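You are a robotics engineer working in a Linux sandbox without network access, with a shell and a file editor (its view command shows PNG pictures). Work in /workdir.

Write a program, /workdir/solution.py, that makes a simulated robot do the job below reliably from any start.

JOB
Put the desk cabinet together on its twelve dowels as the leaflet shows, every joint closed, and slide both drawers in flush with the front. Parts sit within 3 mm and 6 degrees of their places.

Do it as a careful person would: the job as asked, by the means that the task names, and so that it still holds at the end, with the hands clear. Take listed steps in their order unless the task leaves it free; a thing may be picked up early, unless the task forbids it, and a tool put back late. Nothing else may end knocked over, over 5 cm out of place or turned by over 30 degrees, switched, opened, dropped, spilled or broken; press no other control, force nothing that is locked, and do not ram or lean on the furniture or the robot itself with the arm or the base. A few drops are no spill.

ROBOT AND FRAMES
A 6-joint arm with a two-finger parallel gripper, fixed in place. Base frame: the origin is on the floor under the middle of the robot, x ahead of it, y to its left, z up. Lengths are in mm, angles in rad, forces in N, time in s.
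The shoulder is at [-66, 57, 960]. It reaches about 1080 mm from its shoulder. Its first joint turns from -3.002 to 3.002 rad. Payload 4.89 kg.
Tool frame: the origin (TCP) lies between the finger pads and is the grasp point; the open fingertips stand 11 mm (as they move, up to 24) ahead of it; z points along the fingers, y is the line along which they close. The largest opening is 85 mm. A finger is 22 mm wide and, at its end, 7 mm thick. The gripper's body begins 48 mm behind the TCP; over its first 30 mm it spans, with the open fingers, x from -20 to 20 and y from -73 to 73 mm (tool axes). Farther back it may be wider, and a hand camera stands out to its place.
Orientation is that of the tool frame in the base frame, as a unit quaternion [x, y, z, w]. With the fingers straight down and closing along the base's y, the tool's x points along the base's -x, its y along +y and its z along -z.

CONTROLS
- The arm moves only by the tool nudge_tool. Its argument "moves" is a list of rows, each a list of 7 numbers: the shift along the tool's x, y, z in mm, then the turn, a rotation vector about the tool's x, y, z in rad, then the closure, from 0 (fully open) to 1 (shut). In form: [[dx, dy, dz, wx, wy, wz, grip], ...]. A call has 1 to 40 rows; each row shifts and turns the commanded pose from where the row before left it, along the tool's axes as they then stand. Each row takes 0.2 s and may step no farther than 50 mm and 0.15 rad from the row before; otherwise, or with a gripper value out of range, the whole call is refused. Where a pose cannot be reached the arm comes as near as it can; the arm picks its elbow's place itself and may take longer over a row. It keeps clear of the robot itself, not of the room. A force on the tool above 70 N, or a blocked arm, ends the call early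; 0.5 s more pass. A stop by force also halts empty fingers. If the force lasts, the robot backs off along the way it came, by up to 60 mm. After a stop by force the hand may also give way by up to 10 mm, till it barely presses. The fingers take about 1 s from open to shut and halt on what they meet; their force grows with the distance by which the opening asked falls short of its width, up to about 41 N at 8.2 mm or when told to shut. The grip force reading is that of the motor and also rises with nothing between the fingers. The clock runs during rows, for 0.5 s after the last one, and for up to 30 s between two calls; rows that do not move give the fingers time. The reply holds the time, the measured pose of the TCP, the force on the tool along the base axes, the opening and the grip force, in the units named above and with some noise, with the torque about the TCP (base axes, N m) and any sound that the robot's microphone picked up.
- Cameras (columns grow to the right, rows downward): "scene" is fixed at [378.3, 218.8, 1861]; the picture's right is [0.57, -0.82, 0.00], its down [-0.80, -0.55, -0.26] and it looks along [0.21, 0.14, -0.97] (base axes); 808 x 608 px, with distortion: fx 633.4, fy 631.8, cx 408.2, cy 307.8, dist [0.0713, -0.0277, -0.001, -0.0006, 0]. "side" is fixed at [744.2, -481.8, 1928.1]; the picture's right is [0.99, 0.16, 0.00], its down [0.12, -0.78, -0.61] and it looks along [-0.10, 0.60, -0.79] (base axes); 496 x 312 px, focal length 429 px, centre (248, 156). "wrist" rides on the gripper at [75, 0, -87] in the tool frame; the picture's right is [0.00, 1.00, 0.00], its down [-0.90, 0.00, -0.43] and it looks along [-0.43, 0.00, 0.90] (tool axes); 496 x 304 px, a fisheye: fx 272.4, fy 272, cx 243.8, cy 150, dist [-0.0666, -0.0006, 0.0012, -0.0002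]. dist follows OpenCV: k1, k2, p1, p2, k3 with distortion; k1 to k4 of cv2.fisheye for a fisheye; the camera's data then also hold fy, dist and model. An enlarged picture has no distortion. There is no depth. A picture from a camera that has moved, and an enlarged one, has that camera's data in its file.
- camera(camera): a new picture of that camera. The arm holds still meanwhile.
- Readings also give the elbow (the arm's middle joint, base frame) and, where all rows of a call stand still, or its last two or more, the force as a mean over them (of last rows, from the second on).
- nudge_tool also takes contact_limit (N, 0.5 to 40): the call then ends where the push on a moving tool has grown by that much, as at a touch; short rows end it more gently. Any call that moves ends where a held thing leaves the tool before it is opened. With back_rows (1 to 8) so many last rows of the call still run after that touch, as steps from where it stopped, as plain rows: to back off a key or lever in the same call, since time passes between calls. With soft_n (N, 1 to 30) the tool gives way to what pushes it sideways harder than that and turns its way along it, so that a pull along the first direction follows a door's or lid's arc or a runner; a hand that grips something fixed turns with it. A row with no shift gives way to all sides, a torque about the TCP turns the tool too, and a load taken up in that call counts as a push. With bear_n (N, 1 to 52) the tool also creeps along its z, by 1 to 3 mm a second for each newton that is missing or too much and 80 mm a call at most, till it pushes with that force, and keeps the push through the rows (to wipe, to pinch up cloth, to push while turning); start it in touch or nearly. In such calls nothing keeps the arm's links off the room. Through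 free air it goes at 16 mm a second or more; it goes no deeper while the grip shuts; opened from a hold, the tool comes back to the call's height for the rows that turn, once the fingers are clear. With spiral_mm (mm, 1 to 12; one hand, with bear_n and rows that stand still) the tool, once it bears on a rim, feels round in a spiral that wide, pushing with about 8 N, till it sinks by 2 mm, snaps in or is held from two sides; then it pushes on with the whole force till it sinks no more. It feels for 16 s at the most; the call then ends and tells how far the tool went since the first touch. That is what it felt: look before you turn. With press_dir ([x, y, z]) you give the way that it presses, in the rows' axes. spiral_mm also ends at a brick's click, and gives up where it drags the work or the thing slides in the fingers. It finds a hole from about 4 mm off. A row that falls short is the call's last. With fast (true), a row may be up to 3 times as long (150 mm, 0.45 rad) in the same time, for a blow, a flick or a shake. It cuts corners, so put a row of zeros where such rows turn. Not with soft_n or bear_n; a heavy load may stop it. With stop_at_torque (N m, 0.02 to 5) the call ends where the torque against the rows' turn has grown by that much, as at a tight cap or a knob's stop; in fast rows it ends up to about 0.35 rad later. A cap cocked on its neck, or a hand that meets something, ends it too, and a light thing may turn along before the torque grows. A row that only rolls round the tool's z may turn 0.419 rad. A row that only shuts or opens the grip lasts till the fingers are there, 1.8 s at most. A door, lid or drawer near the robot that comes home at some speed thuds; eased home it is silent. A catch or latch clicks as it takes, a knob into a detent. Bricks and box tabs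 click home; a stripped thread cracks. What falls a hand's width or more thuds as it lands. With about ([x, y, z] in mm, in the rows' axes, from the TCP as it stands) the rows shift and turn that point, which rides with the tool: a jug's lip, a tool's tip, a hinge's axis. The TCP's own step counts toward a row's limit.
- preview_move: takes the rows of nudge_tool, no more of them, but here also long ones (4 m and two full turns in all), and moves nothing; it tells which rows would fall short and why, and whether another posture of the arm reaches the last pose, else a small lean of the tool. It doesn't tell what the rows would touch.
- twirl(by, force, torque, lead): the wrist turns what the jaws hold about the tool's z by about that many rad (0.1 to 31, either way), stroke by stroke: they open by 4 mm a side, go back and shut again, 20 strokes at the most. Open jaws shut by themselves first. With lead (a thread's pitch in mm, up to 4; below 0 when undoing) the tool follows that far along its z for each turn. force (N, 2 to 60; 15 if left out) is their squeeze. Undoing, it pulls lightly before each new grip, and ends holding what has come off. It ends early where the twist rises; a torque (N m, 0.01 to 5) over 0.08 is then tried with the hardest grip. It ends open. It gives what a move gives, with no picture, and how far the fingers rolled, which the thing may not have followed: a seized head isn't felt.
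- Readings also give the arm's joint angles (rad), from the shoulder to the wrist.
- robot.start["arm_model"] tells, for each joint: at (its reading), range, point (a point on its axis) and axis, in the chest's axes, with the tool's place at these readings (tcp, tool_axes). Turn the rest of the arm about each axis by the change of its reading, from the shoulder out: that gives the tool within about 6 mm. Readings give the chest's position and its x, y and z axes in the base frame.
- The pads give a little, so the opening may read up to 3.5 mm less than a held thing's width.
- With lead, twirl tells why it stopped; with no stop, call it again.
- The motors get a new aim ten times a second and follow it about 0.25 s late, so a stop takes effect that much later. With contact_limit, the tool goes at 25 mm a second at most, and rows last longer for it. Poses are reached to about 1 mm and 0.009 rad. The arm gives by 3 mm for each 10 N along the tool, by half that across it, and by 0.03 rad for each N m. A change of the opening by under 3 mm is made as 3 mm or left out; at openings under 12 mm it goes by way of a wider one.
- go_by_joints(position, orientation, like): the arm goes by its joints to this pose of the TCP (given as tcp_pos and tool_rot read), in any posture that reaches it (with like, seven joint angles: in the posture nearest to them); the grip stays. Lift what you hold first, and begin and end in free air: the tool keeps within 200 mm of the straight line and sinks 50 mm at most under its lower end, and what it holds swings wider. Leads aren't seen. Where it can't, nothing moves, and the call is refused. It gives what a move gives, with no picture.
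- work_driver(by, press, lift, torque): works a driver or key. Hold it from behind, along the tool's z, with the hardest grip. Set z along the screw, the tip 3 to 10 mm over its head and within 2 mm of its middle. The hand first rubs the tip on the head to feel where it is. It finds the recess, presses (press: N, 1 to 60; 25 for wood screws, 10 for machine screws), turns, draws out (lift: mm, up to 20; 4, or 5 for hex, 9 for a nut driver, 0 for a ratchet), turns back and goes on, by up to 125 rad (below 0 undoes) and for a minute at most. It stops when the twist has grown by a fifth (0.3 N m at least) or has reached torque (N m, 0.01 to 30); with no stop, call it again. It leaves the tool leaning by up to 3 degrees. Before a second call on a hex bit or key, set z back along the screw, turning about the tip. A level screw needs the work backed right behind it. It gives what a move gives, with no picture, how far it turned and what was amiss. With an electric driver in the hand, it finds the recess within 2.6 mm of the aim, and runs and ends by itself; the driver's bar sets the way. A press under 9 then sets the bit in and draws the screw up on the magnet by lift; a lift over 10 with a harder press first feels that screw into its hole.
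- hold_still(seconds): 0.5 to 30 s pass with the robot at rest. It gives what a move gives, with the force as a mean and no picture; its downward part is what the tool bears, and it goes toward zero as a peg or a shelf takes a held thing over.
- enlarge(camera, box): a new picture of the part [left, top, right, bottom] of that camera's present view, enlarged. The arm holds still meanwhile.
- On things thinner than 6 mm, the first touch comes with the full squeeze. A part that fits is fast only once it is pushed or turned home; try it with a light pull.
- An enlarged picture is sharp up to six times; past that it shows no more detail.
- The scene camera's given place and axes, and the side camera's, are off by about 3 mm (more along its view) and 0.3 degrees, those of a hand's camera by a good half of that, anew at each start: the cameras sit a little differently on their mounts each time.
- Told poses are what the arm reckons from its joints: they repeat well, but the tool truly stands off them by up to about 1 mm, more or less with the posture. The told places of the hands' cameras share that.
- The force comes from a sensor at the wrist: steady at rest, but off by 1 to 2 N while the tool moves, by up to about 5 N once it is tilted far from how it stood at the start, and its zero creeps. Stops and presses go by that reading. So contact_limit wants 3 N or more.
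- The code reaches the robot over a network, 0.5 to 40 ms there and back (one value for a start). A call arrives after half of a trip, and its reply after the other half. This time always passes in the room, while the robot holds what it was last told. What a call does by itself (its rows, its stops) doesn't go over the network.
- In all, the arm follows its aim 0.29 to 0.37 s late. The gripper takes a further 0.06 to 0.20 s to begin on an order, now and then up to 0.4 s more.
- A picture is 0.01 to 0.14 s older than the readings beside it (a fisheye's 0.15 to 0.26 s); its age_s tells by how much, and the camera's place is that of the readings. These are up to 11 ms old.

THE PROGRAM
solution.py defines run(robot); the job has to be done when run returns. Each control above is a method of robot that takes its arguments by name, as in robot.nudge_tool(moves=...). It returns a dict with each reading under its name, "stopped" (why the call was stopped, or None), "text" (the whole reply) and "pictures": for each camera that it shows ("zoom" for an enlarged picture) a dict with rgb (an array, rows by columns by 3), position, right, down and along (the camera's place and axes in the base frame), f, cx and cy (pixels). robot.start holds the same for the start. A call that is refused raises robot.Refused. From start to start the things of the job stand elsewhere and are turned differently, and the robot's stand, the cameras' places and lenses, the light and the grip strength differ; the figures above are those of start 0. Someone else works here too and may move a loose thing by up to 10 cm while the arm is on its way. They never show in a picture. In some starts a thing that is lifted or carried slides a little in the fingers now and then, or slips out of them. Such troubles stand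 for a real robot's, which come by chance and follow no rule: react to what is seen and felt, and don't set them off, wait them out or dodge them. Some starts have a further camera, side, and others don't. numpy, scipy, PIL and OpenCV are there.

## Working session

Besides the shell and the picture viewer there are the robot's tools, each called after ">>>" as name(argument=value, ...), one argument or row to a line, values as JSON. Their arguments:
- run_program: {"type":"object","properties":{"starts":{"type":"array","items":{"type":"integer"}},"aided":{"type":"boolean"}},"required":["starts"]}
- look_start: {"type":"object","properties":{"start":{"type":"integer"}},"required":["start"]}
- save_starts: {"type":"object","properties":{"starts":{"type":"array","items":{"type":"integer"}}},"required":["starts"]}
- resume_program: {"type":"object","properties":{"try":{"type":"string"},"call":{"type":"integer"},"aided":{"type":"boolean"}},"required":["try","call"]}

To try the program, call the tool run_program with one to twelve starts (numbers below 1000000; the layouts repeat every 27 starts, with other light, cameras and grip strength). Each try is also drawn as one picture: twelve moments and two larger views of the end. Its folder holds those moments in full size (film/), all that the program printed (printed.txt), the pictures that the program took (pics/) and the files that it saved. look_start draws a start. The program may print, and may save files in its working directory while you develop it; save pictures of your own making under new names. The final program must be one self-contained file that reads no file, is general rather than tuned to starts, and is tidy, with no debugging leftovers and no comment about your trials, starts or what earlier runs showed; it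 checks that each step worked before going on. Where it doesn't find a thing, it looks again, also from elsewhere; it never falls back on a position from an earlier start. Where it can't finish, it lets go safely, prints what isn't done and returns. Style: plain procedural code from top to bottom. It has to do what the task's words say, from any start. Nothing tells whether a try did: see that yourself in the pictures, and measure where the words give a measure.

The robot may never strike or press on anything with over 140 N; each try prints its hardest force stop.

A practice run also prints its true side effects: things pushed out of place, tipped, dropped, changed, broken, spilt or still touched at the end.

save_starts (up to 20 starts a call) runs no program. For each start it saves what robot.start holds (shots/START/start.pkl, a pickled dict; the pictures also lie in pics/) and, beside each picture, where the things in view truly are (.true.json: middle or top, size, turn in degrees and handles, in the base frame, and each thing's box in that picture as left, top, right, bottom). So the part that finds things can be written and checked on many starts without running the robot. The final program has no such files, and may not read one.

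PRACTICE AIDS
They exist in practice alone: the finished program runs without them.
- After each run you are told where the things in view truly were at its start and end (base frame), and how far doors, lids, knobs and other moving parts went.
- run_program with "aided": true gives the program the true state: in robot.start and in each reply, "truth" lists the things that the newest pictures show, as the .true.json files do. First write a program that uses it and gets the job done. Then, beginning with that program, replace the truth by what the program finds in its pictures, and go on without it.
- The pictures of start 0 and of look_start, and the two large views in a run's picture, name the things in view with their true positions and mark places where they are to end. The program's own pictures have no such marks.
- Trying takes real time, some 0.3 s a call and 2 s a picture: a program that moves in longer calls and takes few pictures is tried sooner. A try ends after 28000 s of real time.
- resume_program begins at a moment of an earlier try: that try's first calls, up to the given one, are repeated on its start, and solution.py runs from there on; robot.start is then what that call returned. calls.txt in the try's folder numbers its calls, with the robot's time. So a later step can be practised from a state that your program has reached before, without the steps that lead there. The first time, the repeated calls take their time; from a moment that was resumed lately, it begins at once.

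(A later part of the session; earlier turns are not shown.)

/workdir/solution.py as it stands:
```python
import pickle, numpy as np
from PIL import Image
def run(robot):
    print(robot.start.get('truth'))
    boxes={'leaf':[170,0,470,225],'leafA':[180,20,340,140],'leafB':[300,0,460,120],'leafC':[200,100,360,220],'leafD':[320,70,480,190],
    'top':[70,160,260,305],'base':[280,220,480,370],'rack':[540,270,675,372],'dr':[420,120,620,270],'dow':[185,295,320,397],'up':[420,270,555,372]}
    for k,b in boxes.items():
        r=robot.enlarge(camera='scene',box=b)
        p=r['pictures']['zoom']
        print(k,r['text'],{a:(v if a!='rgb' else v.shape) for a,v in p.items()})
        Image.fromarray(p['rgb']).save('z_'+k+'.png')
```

```bash
cd /workdir; cat > mont.py <<'E'
import sys
from PIL import Image
def mont(files,out,cols=2,scale=1.0):
    ims=[Image.open(f).convert('RGB') if isinstance(f,str) else Image.fromarray(f) for f in files]
    ims=[im.resize((int(im.width*scale),int(im.height*scale)),Image.LANCZOS) for im in ims]
    w=max(i.width for i in ims);h=max(i.height for i in ims)
    W=Image.new('RGB',(w*cols,h*((len(ims)+cols-1)//cols)))
    for j,im in enumerate(ims): W.paste(im,((j%cols)*w,(j//cols)*h))
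    W.save(out)
if __name__=='__main__':
    mont(sys.argv[4:],sys.argv[1],int(sys.argv[2]),float(sys.argv[3]))
E
cd runs/002_start2; python3 ../../mont.py ../../pics/a.png 2 1 z_leafA.png z_leafB.png z_leafC.png z_leafD.png;  python3 ../../mont.py ../../pics/b.png 3 0.8 z_top.png z_base.png z_rack.png z_dr.png z_dow.png z_up.png
```

```text
(no output)
```

View /workdir/pics/a.png

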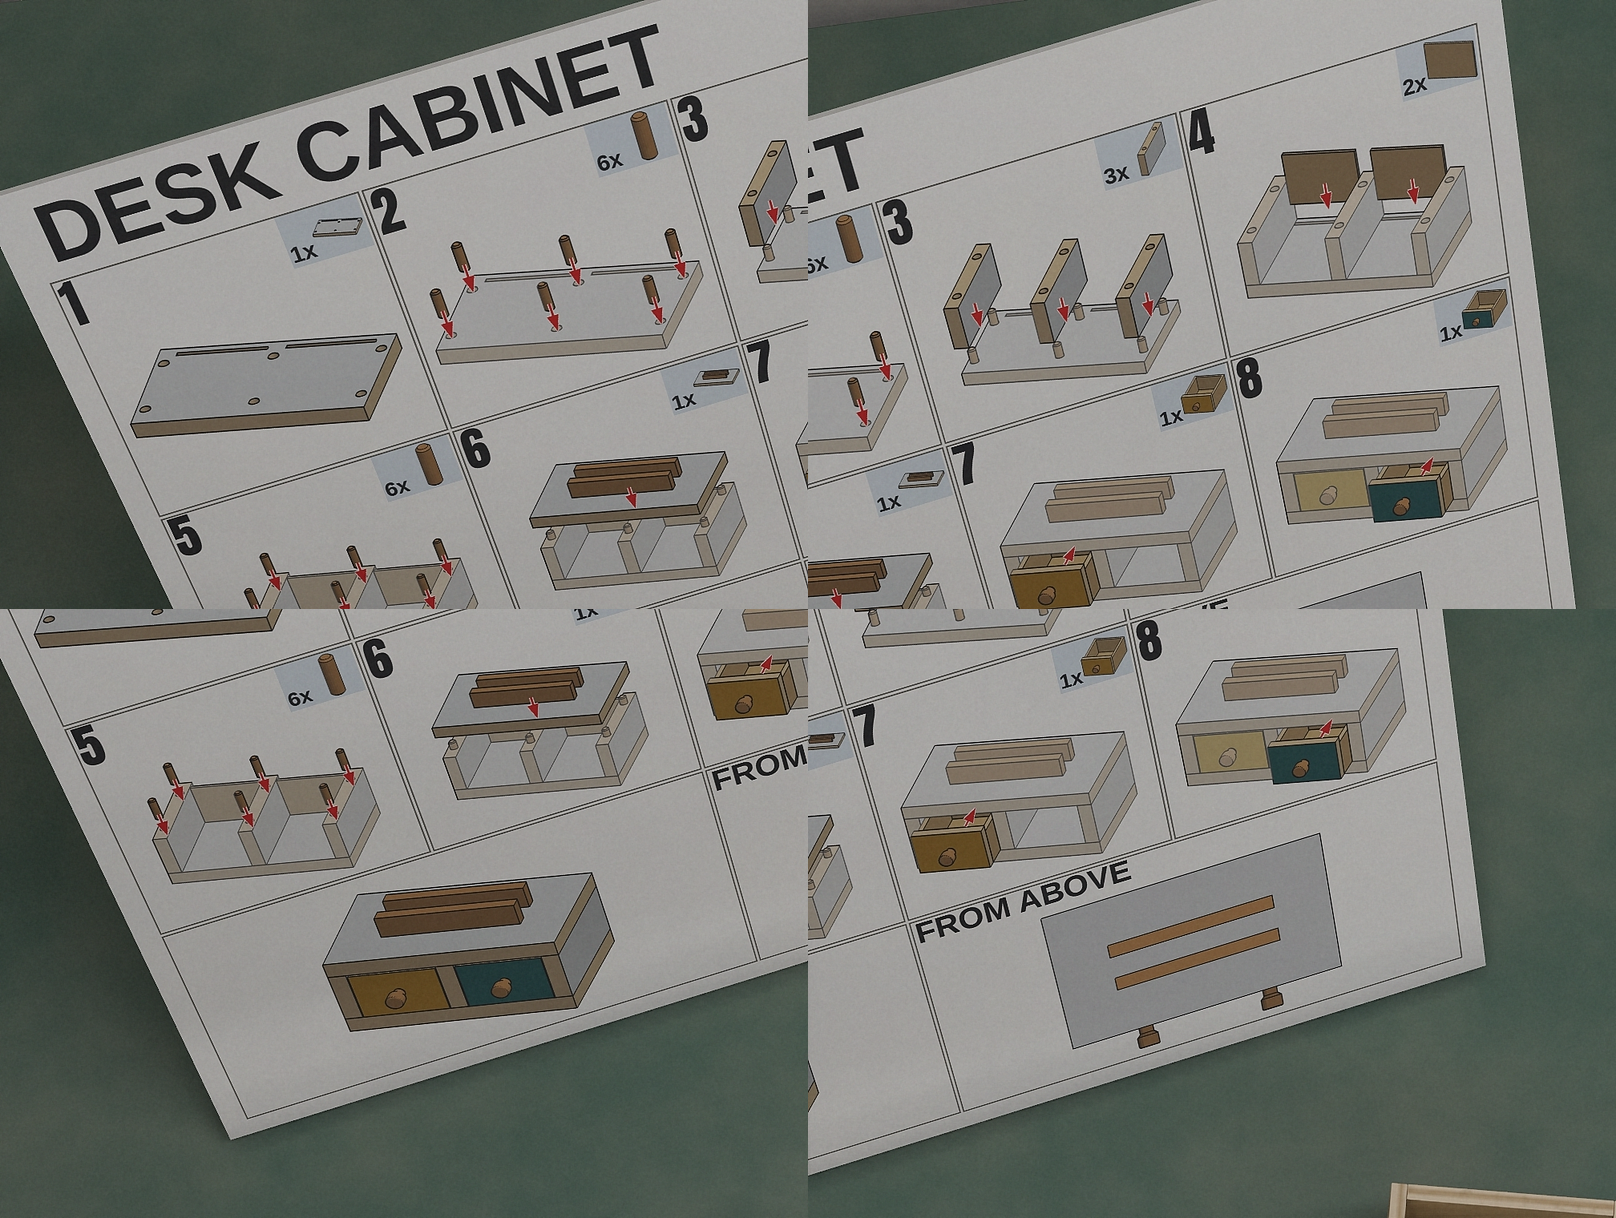

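View /workdir/pics/b.png

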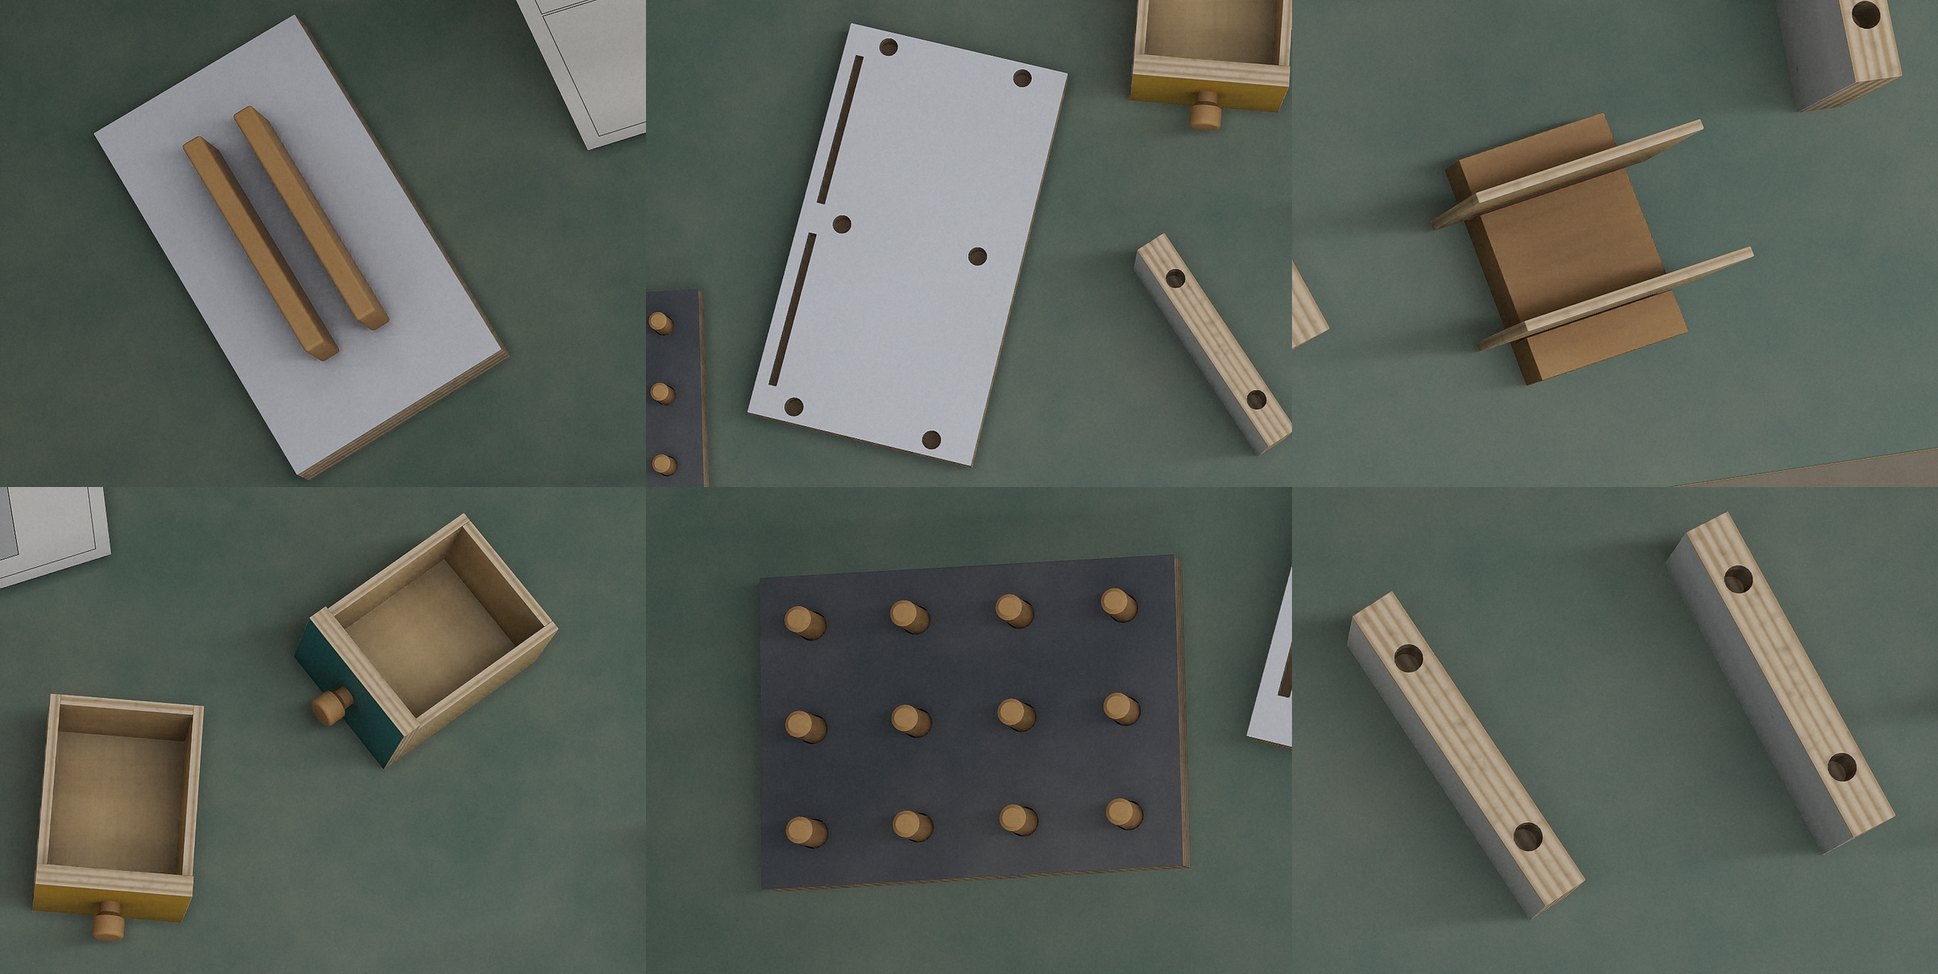

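```bash
cd /workdir; python3 -c "
import pickle,json
import numpy as np
np.set_printoptions(precision=1,suppress=True)
for i in range(14):
    s=pickle.load(open(f'shots/{i}/start.pkl','rb'))
    m=s['arm_model']
    t=json.load(open(f'shots/{i}/pics/000_scene.true.json'))
    c=np.array(s['chest position'])+m['point'][0]
    w=s['pictures']['wrist']
    print(i,s['chest position'],s['chest axes'][0],m['point'][0],s['joint angles'],[int(np.hypot(*(np.array(x['centre'])-c)[:2])) for x in t['things'] if 'dowel' not in x['name']],w['f'],w['rgb'].shape,w['position']-s['tcp_pos'],w['along'])
"
python3 -c "import cv2,scipy,numpy;print(cv2.__version__,scipy.__version__,numpy.__version__)"; pip list 2>/dev/null | head -30
```

```text
0 [0.1, 0.1, 960.0] [1.0, 0.0, 0.0] [60.0, 0.0, 0.0] [1.143, -0.065, 0.0, 2.051, 1.988, 1.571, 1.143] [831, 763, 660, 972] 272.4 (304, 496, 3) [-76.   -1.5  89.1] [ 0.4  0.  -0.9]
1 [-0.0, -0.1, 959.9] [1.0, 0.0, 0.0] [60.0, 0.0, 0.0] [0.192, 0.112, 0.0, 1.717, 1.829, 1.571, 0.192] [815, 661, 775, 713] 272.4 (304, 496, 3) [-76.1  -1.5  88.9] [ 0.4  0.  -0.9]
2 [-0.1, 0.1, 960.2] [1.0, 0.0004, 0.0] [60.0, 0.0, 0.0] [-0.225, 0.112, 0.0, 1.765, 1.876, 1.571, -0.225] [704, 704, 791, 1021] 272.4 (304, 496, 3) [-76.3  -1.8  88.9] [ 0.4  0.  -0.9]
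3 [0.1, 0.1, 960.0] [1.0, 0.0, 0.0] [60.0, 0.0, 0.0] [0.696, 0.058, 0.0, 1.651, 1.709, 1.571, 0.696] [736, 789, 804, 810] 272.4 (304, 496, 3) [-76.1  -1.5  88.9] [ 0.4  0.  -0.9]
4 [0.2, -0.1, 960.0] [1.0, 0.0, 0.0] [60.0, 0.0, 0.0] [0.29, -0.25, 0.0, 1.918, 1.67, 1.569, 0.29] [778, 649, 948, 670] 272.4 (304, 496, 3) [-76.1  -1.7  89.4] [ 0.4  0.  -0.9]
5 [0.1, -0.2, 959.9] [1.0, 0.0, 0.0] [60.0, 0.0, 0.0] [0.136, 0.024, 0.0, 1.827, 1.852, 1.571, 0.136] [806, 873, 809, 782] 272.4 (304, 496, 3) [-76.1  -1.6  88.9] [ 0.4  0.  -0.9]
6 [0.2, -0.1, 959.8] [1.0, 0.0004, 0.0] [60.0, 0.0, 0.0] [0.356, -0.155, 0.0, 2.004, 1.847, 1.569, 0.356] [862, 716, 659, 789] 272.4 (304, 496, 3) [-75.9  -1.9  89.2] [ 0.4  0.  -0.9]
7 [-0.0, -0.0, 960.0] [1.0, 0.0, 0.0] [60.0, 0.0, 0.0] [1.112, 0.045, 0.0, 1.932, 1.976, 1.571, 1.112] [827, 654, 915, 768] 272.4 (304, 496, 3) [-76.1  -1.7  88.8] [ 0.4  0.  -0.9]
8 [0.1, 0.0, 960.0] [1.0, 0.0004, 0.0] [60.0, 0.0, 0.0] [-0.169, 0.154, 0.0, 1.768, 1.92, 1.571, -0.171] [625, 831, 701, 866] 272.4 (304, 496, 3) [-76.  -2.  89.] [ 0.4 -0.  -0.9]
9 [-0.1, -0.1, 959.9] [1.0, 0.0004, 0.0] [60.0, 0.0, 0.0] [-0.398, -0.108, 0.0, 1.988, 1.881, 1.571, -0.398] [700, 735, 735, 958] 272.4 (304, 496, 3) [-75.9  -1.6  88.9] [ 0.4  0.  -0.9]
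10 [-0.0, 0.1, 959.9] [1.0, 0.0, 0.0] [60.0, 0.0, 0.0] [0.058, 0.143, 0.0, 1.796, 1.939, 1.571, 0.058] [775, 794, 706, 583] 272.4 (304, 496, 3) [-75.9  -1.5  88.8] [ 0.4  0.  -0.9]
11 [0.1, -0.0, 960.0] [1.0, 0.0004, 0.0] [60.0, 0.0, 0.0] [-0.475, -0.103, 0.0, 1.925, 1.824, 1.571, -0.476] [680, 660, 702, 781] 272.4 (304, 496, 3) [-76.3  -1.6  88.8] [ 0.4  0.  -0.9]
12 [-0.1, -0.2, 959.9] [1.0, 0.0004, 0.0] [60.0, 0.0, 0.0] [0.724, -0.157, 0.0, 1.967, 1.81, 1.571, 0.723] [724, 737, 799, 844] 272.4 (304, 496, 3) [-76.2  -1.6  89. ] [ 0.4  0.  -0.9]
13 [0.1, -0.2, 959.9] [1.0, 0.0, 0.0] [60.0, 0.0, 0.0] [0.166, 0.087, 0.0, 1.759, 1.847, 1.571, 0.166] [773, 637, 715, 889] 272.4 (304, 496, 3) [-76.   -1.4  89.4] [ 0.4  0.  -0.9]
4.12.0 1.16.1 2.3.5
```

```bash
mkdir -p /workdir/dev; cd /workdir; cat > dev/t1.py <<'E'
import pickle, numpy as np
from PIL import Image
from scipy.spatial.transform import Rotation as Rot
S={}
def upd(r):
    if 'tcp_pos' in r:
        S['p']=np.array(r['tcp_pos'],float);S['R']=Rot.from_quat(r['tool_rot']).as_matrix();S['r']=r
    return r
def down(yaw,tilt=0):
    return Rot.from_euler('z',yaw).as_matrix()@np.diag([-1.,1,-1])@Rot.from_euler('y',tilt).as_matrix()
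def move(robot,p,R,g,**kw):
    d=np.array(p)-S['p'];w=Rot.from_matrix(S['R'].T@R).as_rotvec()
    n=max(1,int(np.ceil(max(np.linalg.norm(d)/45,np.linalg.norm(w)/0.14))))
    rows=[list((S['R']@Rot.from_rotvec(w*k/n).as_matrix()).T@d/n)+list(w/n)+[g] for k in range(n)]
    r=upd(robot.nudge_tool(moves=[[float(x) for x in q] for q in rows],**kw))
    print('err',np.round(S['p']-p,2),np.round(Rot.from_matrix(R.T@S['R']).as_rotvec(),4),r['time_s'],r['joint angles'],list(r.get('pictures',{})))
    return r
def run(robot):
    upd(robot.start)
    D={}
    def shot(k,boxes):
        r=robot.camera(camera='wrist');D[k+'_w']=(r['pictures']['wrist'],S['p'],S['R'])
        if k=='base0': print(r.keys(),r['text'])
        for i,b in enumerate(boxes):
            r=robot.enlarge(camera='wrist',box=b);D[k+f'_z{i}']=(r['pictures']['zoom'],S['p'],S['R'])
    B=[[124,74,372,226]]
    for i,y in enumerate([0.4,2.0,-1.2]):
        r=move(robot,[704,285,940],down(y),0);print(r['text'])
        shot(f'base{i}',B+[[0,0,496,304]])
    r=move(robot,[704,285,940],down(0.4),0)
    r=upd(robot.hold_still(seconds=1));print(r['text'])
    for g in [0.2,0.4,0.6,0.7,0.8,0.9,1.0]:
        r=upd(robot.nudge_tool(moves=[[0,0,0,0,0,0,g]]));print(g,r['gripper_width'],r['grasp_force'],r['time_s'],r['tcp_pos'])
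        shot(f'g{g}',[])
    shot('shut',[[194,190,294,290]])
    r=move(robot,[511,387,860],down(0.7),0.6);shot('dow',B)
    r=move(robot,[756,110,880],down(0.7),0.6);shot('up',B)
    pickle.dump(D,open('D.pkl','wb'))
E
cp dev/t1.py solution.py
```

```text
(no output)
```

>>> run_program(
  starts=[2],
)

```text
start 2: the program ran to its end; ended at 28 s after 36 calls; force stops 0; side effects: none; picture: runs/003_start2/film.png
truly, at the start (base frame, mm): cabinet base middle [704.0, 285.0, 750.0], turned 23.0 degrees; beech dowel middle [442.0, 408.0, 762.0], turned -50.0 degrees; beech dowel middle [468.0, 377.0, 762.0], turned -50.0 degrees; beech dowel middle [494.0, 346.0, 762.0], turned -50.0 degrees; beech dowel middle [520.0, 316.0, 762.0], turned -50.0 degrees; beech dowel middle [473.0, 433.0, 762.0], turned -50.0 degrees; beech dowel middle [499.0, 403.0, 762.0], turned -50.0 degrees; beech dowel middle [525.0, 372.0, 762.0], turned -50.0 degrees; beech dowel middle [550.0, 341.0, 762.0], turned -50.0 degrees; beech dowel middle [504.0, 459.0, 762.0], turned -50.0 degrees; beech dowel middle [529.0, 428.0, 762.0], turned -50.0 degrees; beech dowel middle [555.0, 398.0, 762.0], turned -50.0 degrees; beech dowel middle [581.0, 367.0, 762.0], turned -50.0 degrees; cabinet upright middle [756.0, 110.0, 770.0], turned 160.0 degrees; cabinet upright middle [851.0, 30.0, 770.0], turned 154.0 degrees; cabinet upright middle [1077.0, -98.0, 770.0], turned -45.0 degrees
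truly, at the end (base frame, mm): cabinet base middle [704.0, 285.0, 750.0], turned 23.0 degrees; beech dowel middle [442.0, 408.0, 762.0], turned -50.0 degrees; beech dowel middle [468.0, 377.0, 762.0], turned -50.0 degrees; beech dowel middle [494.0, 346.0, 762.0], turned -50.0 degrees; beech dowel middle [520.0, 316.0, 762.0], turned -50.0 degrees; beech dowel middle [473.0, 433.0, 762.0], turned -50.0 degrees; beech dowel middle [499.0, 403.0, 762.0], turned -50.0 degrees; beech dowel middle [525.0, 372.0, 762.0], turned -50.0 degrees; beech dowel middle [550.0, 341.0, 762.0], turned -50.0 degrees; beech dowel middle [504.0, 459.0, 762.0], turned -50.0 degrees; beech dowel middle [529.0, 428.0, 762.0], turned -50.0 degrees; beech dowel middle [555.0, 398.0, 762.0], turned -50.0 degrees; beech dowel middle [581.0, 367.0, 762.0], turned -50.0 degrees; cabinet upright middle [756.0, 110.0, 770.0], turned 160.0 degrees; cabinet upright middle [851.0, 30.0, 770.0], turned 154.0 degrees; cabinet upright middle [1077.0, -98.0, 770.0], turned -45.0 degrees
: [0.223, 0.555, 0.0, 1.377, 1.934, 1.569, -0.175]
elbow: [277.2, 56.0, 1320.9]
joints allow a turn about the tool's z of: [3.142, -2.793]
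chest position: [-0.1, 0.1, 960.2]
chest axes: [[1.0, 0.0, 0.0], [0.0, 1.0, 0.0], [0.0, 0.0, 1.0]]
dict_keys(['stopped', 'text', 'taken', 'pictures']) taken
err [-0.8  0.9  0.3] [-0.0006  0.0028 -0.0028] 6.8 [0.227, 0.555, 0.0, 1.377, 1.934, 1.573, -1.775] []
time_s: 6.8
tcp_pos: [703.2, 285.9, 940.3]
tool_rot: [0.842, -0.539, 0.001, 0.001]
contact_force: [-0.5, -0.2, 0.2]
moment: [0.02, -0.05, 0.01]
gripper_width: 85.2
grasp_force: 0.1
joint angles: [0.227, 0.555, 0.0, 1.377, 1.934, 1.573, -1.775]
elbow: [277.0, 57.1, 1321.1]
joints allow a turn about the tool's z of: [4.712, -1.222]
chest position: [-0.1, 0.1, 960.2]
chest axes: [[1.0, 0.0, 0.0], [0.0, 1.0, 0.0], [0.0, 0.0, 1.0]]
err [ 0.   1.6 -0.2] [-1.9000e-03  1.3000e-03  1.7974e+00] 9.5 [0.227, 0.559, 0.0, 1.375, 1.934, 1.571, -3.06] []
time_s: 9.5
tcp_pos: [704.0, 286.6, 939.8]
tool_rot: [0.997, 0.072, 0.001, 0.0]
contact_force: [-0.8, 0.3, 0.3]
moment: [-0.05, -0.09, 0.0]
gripper_width: 85.2
grasp_force: 0.0
joint angles: [0.227, 0.559, 0.0, 1.375, 1.934, 1.571, -3.06]
elbow: [278.0, 58.0, 1320.9]
out of reach, approached as far as the arm can: row 10 (row 10: joint 6 at its end (1 is at the shoulder); short by 1.0 mm and 0.052 rad)
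joints allow a turn about the tool's z of: [6.109, 0.0]
chest position: [-0.1, 0.1, 960.2]
chest axes: [[1.0, 0.0, 0.0], [0.0, 1.0, 0.0], [0.0, 0.0, 1.0]]
err [-0.5  0.   0.4] [ 0.0039  0.0008 -0.0026] 14.3 [0.227, 0.557, 0.0, 1.375, 1.93, 1.574, -0.176] []
time_s: 15.8
tcp_pos: [703.5, 285.0, 940.4]
tool_rot: [-0.202, 0.979, -0.002, -0.001]
contact_force: [-0.3, -0.4, 0.4]
mean force: [-0.19, -0.18, 0.4]
moment: [0.05, -0.02, 0.01]
gripper_width: 85.2
grasp_force: 0.0
joint angles: [0.227, 0.557, 0.0, 1.375, 1.93, 1.574, -0.18]
elbow: [276.9, 57.1, 1321.1]
chest position: [-0.1, 0.1, 960.2]
chest axes: [[1.0, 0.0, 0.0], [0.0, 1.0, 0.0], [0.0, 0.0, 1.0]]
0.2 68.3 0.0 17.0 [703.5, 285.0, 940.4]
0.4 51.2 0.1 18.2 [703.5, 285.0, 940.4]
0.6 34.3 0.0 19.5 [703.5, 285.0, 940.4]
0.7 25.2 0.1 20.5 [703.5, 285.0, 940.4]
0.8 17.2 0.0 21.5 [703.5, 285.0, 940.4]
0.9 8.8 0.0 22.7 [703.5, 285.0, 940.4]
1.0 0.0 25.6 23.9 [703.5, 285.0, 940.4]
err [ 0.2  0.4 -0.1] [ 0.0026 -0.0012  0.0021] 25.8 [0.483, 0.422, 0.0, 1.827, 2.251, 1.573, -0.215] []
err [-0.3 -1.3 -2.1] [-0.0063 -0.0002  0.0021] 28.4 [-0.038, 0.62, 0.0, 1.445, 2.061, 1.567, -0.735] []
```

```bash
cd /workdir; head -12 runs/003_start2/printed.txt; python3 -c "
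import pickle
from mont import mont
D=pickle.load(open('runs/003_start2/D.pkl','rb'))
for k,(p,a,b) in D.items(): print(k,p['rgb'].shape,p['f'],p['cx'],p['cy'],p['along'],p['position'],p['age_s'])
ks=['base0_w','base0_z0','base0_z1','base1_w','g0.6_w','g0.9_w','shut_w','shut_z0','dow_w','dow_z0','up_w','up_z0']
mont([D[k][0]['rgb'] for k in ks],'pics/a.png',3,1)
" | cut -c1-150 | head -14
```

```text
err [ 0.5 -0.9  0.2] [-0.0016 -0.0024  0.0032] 2.9 [0.223, 0.555, 0.0, 1.377, 1.934, 1.569, -0.175] []
time_s: 2.9
tcp_pos: [704.5, 284.1, 940.2]
tool_rot: [-0.197, 0.98, 0.001, 0.001]
contact_force: [-0.5, 0.3, 0.4]
moment: [-0.05, -0.05, -0.01]
gripper_width: 85.2
grasp_force: 0.1
joint angles: [0.223, 0.555, 0.0, 1.377, 1.934, 1.569, -0.175]
elbow: [277.2, 56.0, 1320.9]
joints allow a turn about the tool's z of: [3.142, -2.793]
chest position: [-0.1, 0.1, 960.2]
base0_w (304, 496, 3) 272.4 243.8 150.0 [ 0.398   0.1684 -0.9018] [ 634.8  253.  1029.3] 0.195
base0_z0 (496, 496, 3) 479.9 237.8 247.8 [ 0.398   0.1684 -0.9018] [ 634.9  253.  1029.3] 0.181
base0_z1 (496, 496, 3) 115.6 247.8 247.8 [ 0.398   0.1684 -0.9018] [ 634.9  253.  1029.3] 0.201
base1_w (304, 496, 3) 272.4 243.8 150.0 [-0.179   0.3886 -0.9038] [ 736.2  217.4 1029.4] 0.195
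base1_z0 (496, 496, 3) 479.9 237.8 247.8 [-0.179   0.3886 -0.9038] [ 736.2  217.4 1029.4] 0.205
base1_z1 (496, 496, 3) 115.6 247.8 247.8 [-0.179   0.3886 -0.9038] [ 736.2  217.4 1029.4] 0.191
base2_w (304, 496, 3) 272.4 243.8 150.0 [-0.4242 -0.0629 -0.9034] [ 778.8  299.1 1029.2] 0.195
base2_z0 (496, 496, 3) 479.9 237.8 247.8 [-0.4242 -0.0628 -0.9034] [ 778.8  299.1 1029.2] 0.181
base2_z1 (496, 496, 3) 115.6 247.8 247.8 [-0.4242 -0.0628 -0.9034] [ 778.8  299.1 1029.2] 0.191
g0.2_w (304, 496, 3) 272.4 243.8 150.0 [ 0.3945  0.1667 -0.9037] [ 634.3  253.8 1029.4] 0.179
g0.4_w (304, 496, 3) 272.4 243.8 150.0 [ 0.3945  0.1667 -0.9037] [ 634.3  253.8 1029.4] 0.196
g0.6_w (304, 496, 3) 272.4 243.8 150.0 [ 0.3945  0.1667 -0.9037] [ 634.3  253.8 1029.4] 0.179
g0.7_w (304, 496, 3) 272.4 243.8 150.0 [ 0.3945  0.1667 -0.9037] [ 634.3  253.8 1029.4] 0.197
g0.8_w (304, 496, 3) 272.4 243.8 150.0 [ 0.3945  0.1667 -0.9037] [ 634.3  253.8 1029.4] 0.181
```

View /workdir/pics/a.png

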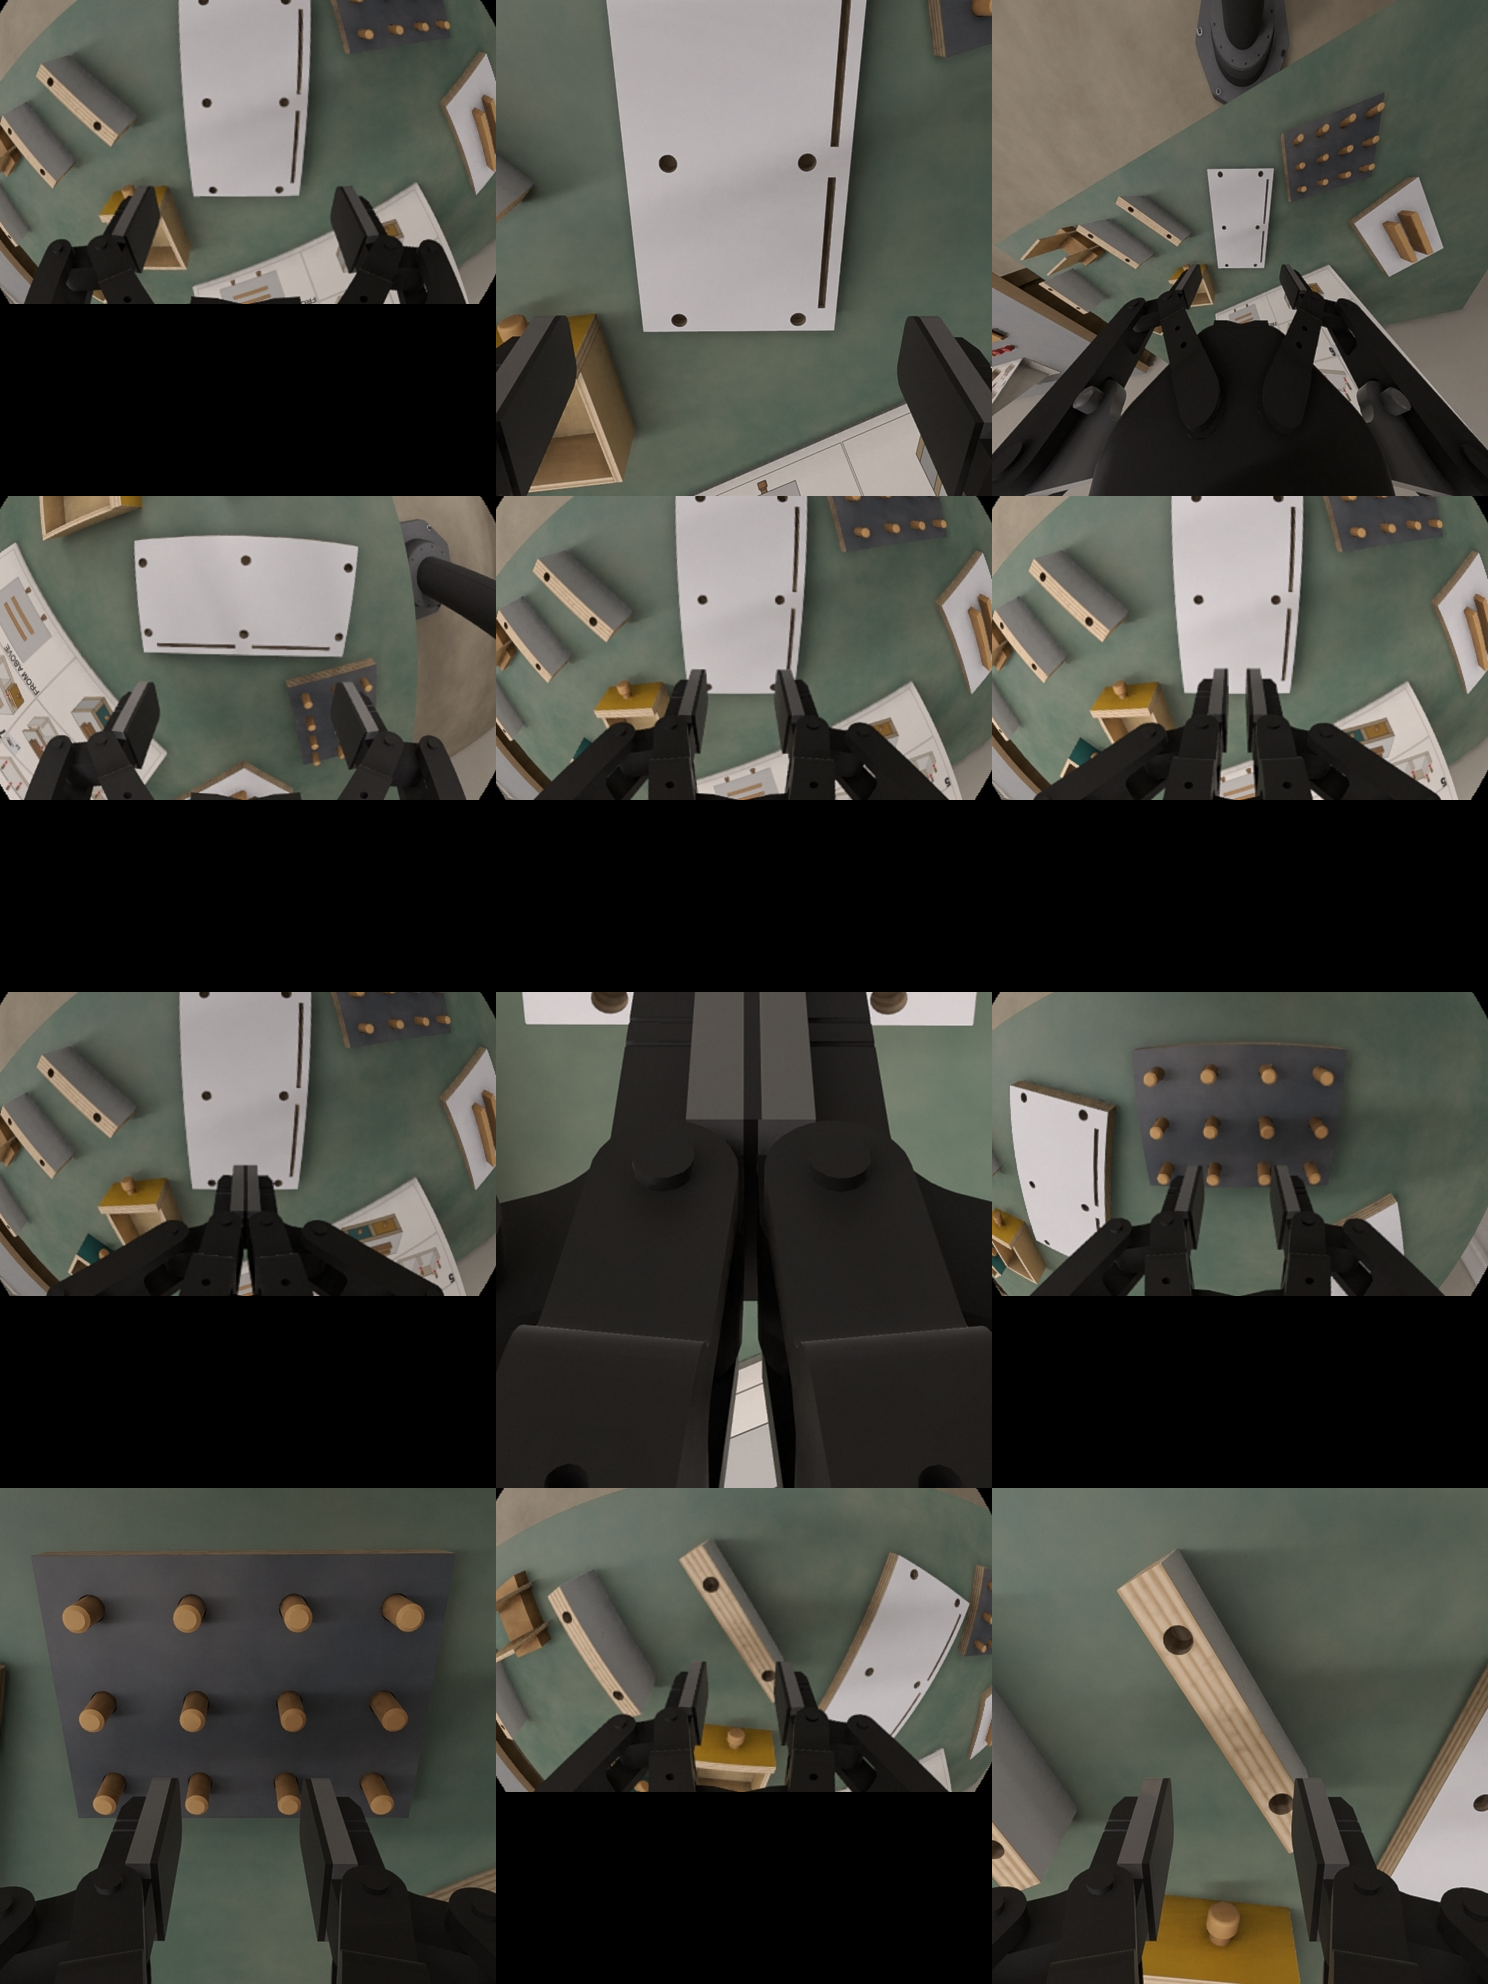

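```bash
cd /workdir; cat > dev/geo.py <<'E'
import numpy as np, cv2, json
from PIL import Image
def load(png):
    p=json.load(open(png[:-4]+'.json'));p={k:(np.array(v) if isinstance(v,list) else v) for k,v in p.items()}
    p['rgb']=np.array(Image.open(png).convert('RGB'));return p
def proj(p,X):
    d=np.asarray(X,float)-p['position'];z=d@p['along'];x=d@p['right']/z;y=d@p['down']/z
    if p.get('model')=='radial':
        k1,k2,p1,p2,k3=p['dist'];r=x*x+y*y;s=1+k1*r+k2*r*r+k3*r**3
        x,y=x*s+2*p1*x*y+p2*(r+2*x*x),y*s+p1*(r+2*y*y)+2*p2*x*y
    return np.stack([p['f']*x+p['cx'],p.get('fy',p['f'])*y+p['cy']],-1)
def unproj(p,u,v,z):
    d=p['along']+p['right']*(u-p['cx'])/p['f']+p['down']*(v-p['cy'])/p['f']
    return p['position']+d*(z-p['position'][2])/d[2]
def rect(p,c,yaw,z,hw,hh,s):
    x,y=np.meshgrid(np.arange(-hw,hw,1/s),np.arange(hh,-hh,-1/s))
    X=np.stack([c[0]+x*np.cos(yaw)-y*np.sin(yaw),c[1]+x*np.sin(yaw)+y*np.cos(yaw),0*x+z],-1)
    uv=proj(p,X).astype(np.float32)
    return cv2.remap(p['rgb'],uv[...,0],uv[...,1],cv2.INTER_LINEAR)
E
cd dev; python3 -c "
from geo import *
np.set_printoptions(precision=1,suppress=True)
R='../runs/002_start2/pics/%03d_zoom.png'
def show(n,pts,z):
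    p=load(R%n);P=np.array([unproj(p,u/0.8,v/0.8,z) for u,v in pts]);print(n,P.mean(0));print(P[:,:2]);print(np.linalg.norm(P-np.roll(P,-1,0),axis=1),np.degrees(np.arctan2(*(np.roll(P,-1,0)-P)[:,1::-1].T)))
show(6,[(94,133),(295,15),(501,349),(296,473)],761)
show(7,[(851-646,23),(1067-646,73),(972-646,465),(747-646,412)],761)
show(8,[(1477-1292,193),(1701-1292,120),(1751-1292,247),(1528-1292,321)],808)
show(9,[(51,694-487),(204,706-487),(192,878-487),(37,863-487)],797)
show(9,[(331,610-487),(464,514-487),(558,628-487),(420,722-487)],797)
"
cat > t2.py <<'E'
exec(open('/workdir/dev/t1.py').read()) if False else None
E
python3 - <<'E'
s=open('/workdir/dev/t1.py').read().split('def run')[0]
s+='''
def run(robot):
    upd(robot.start)
    T=np.array([704,285,900.]);R=down(0.4)
    for i in range(6): move(robot,T,R,0.6)
    for ax in range(3):
      for sg in (1,-1):
        o=[]
        for i in range(8):
            row=[0]*6+[0.6];row[ax]=0.3*sg
            upd(robot.nudge_tool(moves=[row]));o.append(list(map(float,np.round(R.T@(S['p']-T),1))))
        print(ax,sg,o)
    T=np.array([500,385,850.]);R=down(1.4)
    for i in range(5): move(robot,T,R,0.6)
    for i in range(3): print(upd(robot.hold_still(seconds=1))['tcp_pos'])
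'''
open('/workdir/solution.py','w').write(s)
E
```

```text
6 [572.8 661.5 761. ]
[[552.5 793.2]
 [673.8 747.9]
 [593.  529.4]
 [471.9 575.2]]
[129.5 232.9 129.5 232.5] [ -20.5 -110.3  159.3   69.7]
7 [705.2 284.2 761. ]
[[787.2 390.1]
 [838.3 271. ]
 [623.7 177.9]
 [571.6 298. ]]
[129.6 233.9 130.8 234.4] [ -66.8 -156.6  113.4   23.1]
8 [926.1 -94.5 808. ]
[[ 904.1  -48. ]
 [ 976.7  -99.4]
 [ 947.8 -140.6]
 [ 875.7  -89.9]]
[89.  50.3 88.2 50.6] [ -35.3 -125.1  144.9   55.9]
9 [927.5 230.4 797. ]
[[947.2 293.9]
 [993.4 219.9]
 [907.2 166.6]
 [862.3 241.4]]
[ 87.2 101.4  87.2  99.9] [ -58.  -148.3  121.    31.7]
9 [1118.3  140.7  797. ]
[[1083.9  195. ]
 [1177.9  167. ]
 [1152.5   84.6]
 [1058.9  116. ]]
[98.1 86.2 98.7 82.9] [ -16.6 -107.1  161.5   72.5]
```

>>> run_program(
  starts=[2],
)

```text
start 2: the program ran to its end; ended at 55 s after 62 calls; force stops 0; side effects: none; picture: runs/004_start2/film.png
truly, at the start (base frame, mm): cabinet base middle [704.0, 285.0, 750.0], turned 23.0 degrees; beech dowel middle [442.0, 408.0, 762.0], turned -50.0 degrees; beech dowel middle [468.0, 377.0, 762.0], turned -50.0 degrees; beech dowel middle [494.0, 346.0, 762.0], turned -50.0 degrees; beech dowel middle [520.0, 316.0, 762.0], turned -50.0 degrees; beech dowel middle [473.0, 433.0, 762.0], turned -50.0 degrees; beech dowel middle [499.0, 403.0, 762.0], turned -50.0 degrees; beech dowel middle [525.0, 372.0, 762.0], turned -50.0 degrees; beech dowel middle [550.0, 341.0, 762.0], turned -50.0 degrees; beech dowel middle [504.0, 459.0, 762.0], turned -50.0 degrees; beech dowel middle [529.0, 428.0, 762.0], turned -50.0 degrees; beech dowel middle [555.0, 398.0, 762.0], turned -50.0 degrees; beech dowel middle [581.0, 367.0, 762.0], turned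 -50.0 degrees; cabinet upright middle [756.0, 110.0, 770.0], turned 160.0 degrees; cabinet upright middle [851.0, 30.0, 770.0], turned 154.0 degrees; cabinet upright middle [1077.0, -98.0, 770.0], turned -45.0 degrees
truly, at the end (base frame, mm): cabinet base middle [704.0, 285.0, 750.0], turned 23.0 degrees; beech dowel middle [442.0, 408.0, 762.0], turned -50.0 degrees; beech dowel middle [468.0, 377.0, 762.0], turned -50.0 degrees; beech dowel middle [494.0, 346.0, 762.0], turned -50.0 degrees; beech dowel middle [520.0, 316.0, 762.0], turned -50.0 degrees; beech dowel middle [499.0, 403.0, 762.0], turned -50.0 degrees; beech dowel middle [525.0, 372.0, 762.0], turned -50.0 degrees; beech dowel middle [550.0, 341.0, 762.0], turned -50.0 degrees; beech dowel middle [504.0, 459.0, 762.0], turned -50.0 degrees; beech dowel middle [529.0, 428.0, 762.0], turned -50.0 degrees; beech dowel middle [555.0, 398.0, 762.0], turned -50.0 degrees; beech dowel middle [581.0, 367.0, 762.0], turned -50.0 degrees; cabinet upright middle [756.0, 110.0, 770.0], turned 160.0 degrees; cabinet upright middle [851.0, 30.0, 770.0], turned 154.0 degrees; cabinet upright middle [1077.0, -98.0, 770.0], turned -45.0 degrees; thin back panel middle [907.0, -113.0, 780.0], turned -35.0 degrees
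err [-0.1 -0.1 -0.3] [-0.0039 -0.0008  0.0013] 2.2 [0.223, 0.595, 0.0, 1.424, 2.018, 1.567, -0.175] []
err [-0.1 -0.2 -0.3] [ 0.0024 -0.0016  0.0013] 3.0 [0.227, 0.593, 0.0, 1.428, 2.025, 1.574, -0.173] []
err [-0.1 -0.3  1. ] [ 0.0024 -0.0016  0.0013] 3.8 [0.225, 0.592, 0.0, 1.426, 2.023, 1.574, -0.173] []
err [0.8 0.4 0.1] [-0.0039  0.0094 -0.007 ] 4.6 [0.225, 0.6, 0.0, 1.414, 2.005, 1.569, -0.182] []
err [-0.1 -0.3 -0.2] [ 0.0028 -0.0035  0.0013] 5.4 [0.225, 0.593, 0.0, 1.428, 2.025, 1.574, -0.173] []
err [-0.2 -0.3 -0.2] [ 0.0043 -0.0012  0.0013] 6.2 [0.225, 0.593, 0.0, 1.428, 2.025, 1.574, -0.173] []
0 1 [[0.3, -0.2, 0.2], [0.3, -0.2, 0.2], [1.5, 0.8, -0.1], [1.5, 0.8, 0.0], [1.5, 0.8, 0.0], [2.3, 0.3, 0.1], [2.3, 0.3, 0.3], [2.3, 0.3, 0.3]]
0 -1 [[2.3, 0.3, 0.3], [2.3, 0.3, 0.2], [2.3, 0.3, 0.3], [1.4, 0.5, 0.0], [1.5, 0.4, -0.1], [1.5, 0.4, 0.0], [0.2, -0.2, 0.0], [0.2, -0.2, -0.1]]
1 1 [[0.2, -0.1, 0.0], [0.4, 1.3, 0.2], [0.4, 1.3, 0.2], [0.4, 1.3, 0.2], [0.7, 1.9, 0.1], [0.7, 1.9, 0.1], [0.7, 1.9, 0.1], [-0.1, 3.2, 0.1]]
1 -1 [[0.6, 2.0, 0.4], [0.6, 2.0, 0.3], [0.6, 2.0, 0.4], [0.6, 2.0, 0.3], [0.6, 0.9, 0.2], [0.6, 0.9, 0.1], [0.6, 0.9, 0.1], [0.2, -0.0, 0.2]]
2 1 [[0.2, -0.0, 0.3], [0.3, -0.1, 1.1], [0.3, -0.1, 1.0], [0.3, -0.1, 1.0], [0.2, -0.0, 2.4], [0.2, -0.0, 2.2], [0.2, -0.0, 2.3], [0.2, -0.0, 2.3]]
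2 -1 [[0.2, -0.0, 2.3], [0.2, -0.0, 2.3], [0.2, -0.0, 2.3], [0.3, 0.0, 1.2], [0.3, 0.0, 1.3], [0.3, 0.0, 1.3], [0.3, 0.0, 1.3], [0.1, -0.1, 0.1]]
err [-0.8  0.8  0.6] [ 0.0008 -0.0072  0.0005] 47.2 [0.487, 0.415, 0.0, 1.869, 2.288, 1.566, -0.913] []
err [0.5 0.  0. ] [-0.0023  0.0059  0.0021] 48.0 [0.489, 0.421, 0.0, 1.861, 2.276, 1.574, -0.909] []
err [ 0.1 -0.2 -0.2] [-0.002  -0.0069  0.0034] 48.8 [0.485, 0.417, 0.0, 1.869, 2.288, 1.564, -0.915] []
err [ 0.5 -0.2  0.1] [-0.0008  0.0072 -0.0066] 49.6 [0.489, 0.421, 0.0, 1.861, 2.278, 1.576, -0.918] []
err [-0.7  0.   0. ] [ 0.0023 -0.0059  0.0034] 50.4 [0.487, 0.415, 0.0, 1.873, 2.292, 1.566, -0.911] []
[499.6, 385.0, 850.2]
[499.6, 385.0, 850.2]
[499.6, 385.0, 850.2]
```

```bash
cd /workdir; python3 - <<'E'
s=open('/workdir/dev/t1.py').read().split('def move')[0]
s+='''
def mv(robot,p,R,g,step=45,still=0,**kw):
    d=np.array(p)-S['cp'];w=Rot.from_matrix(S['cR'].T@R).as_rotvec()
    n=max(1,int(np.ceil(max(np.linalg.norm(d)/step,np.linalg.norm(w)/0.14))))
    rows=[list((S['cR']@Rot.from_rotvec(w*k/n).as_matrix()).T@d/n)+list(w/n)+[g] for k in range(n)]+[[0]*6+[g]]*still
    r=upd(robot.nudge_tool(moves=[[float(x) for x in q] for q in rows],**kw))
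    S['cp']=np.array(p,float);S['cR']=R
    return err()
def err(): return np.r_[S['p']-S['cp'],1000*Rot.from_matrix(S['R']@S['cR'].T).as_rotvec()]
def run(robot):
    np.set_printoptions(precision=1,suppress=True,linewidth=150)
    upd(robot.start);S['cp']=S['p'];S['cR']=S['R']
    rg=np.random.default_rng(0)
    T=np.array([704,285,900.]);R=down(0.4)
    def go(p,R):
        r=upd(robot.go_by_joints(position=[float(x) for x in p],orientation=[float(x) for x in Rot.from_matrix(R).as_quat()]));S['cp']=np.array(p,float);S['cR']=R
        return err()
    for nm,kw in [('plain',{}),('still',dict(still=3)),('slow',dict(step=3)),('cl',dict(contact_limit=10))]:
        E=[]
        for i in range(8):
            mv(robot,T+[0,0,20]+rg.uniform(-5,5,3),R,0.6)
            E.append(mv(robot,T,R,0.6,**kw))
        print(nm);print(np.array(E))
    E=[]
    for i in range(8): E.append(mv(robot,T-[0,0,2*i+2],R,0.6))
    print('down2');print(np.array(E))
    E=[]
    for i in range(6):
        t=S['r']['time_s'];E.append(np.r_[go(T+rg.uniform(-5,5,3),R),S['r']['time_s']-t])
    print('joints');print(np.array(E));print(S['r']['text'])
    print(mv(robot,T,R,0.6))
'''
open('/workdir/solution.py','w').write(s)
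E
```

```text
(no output)
```

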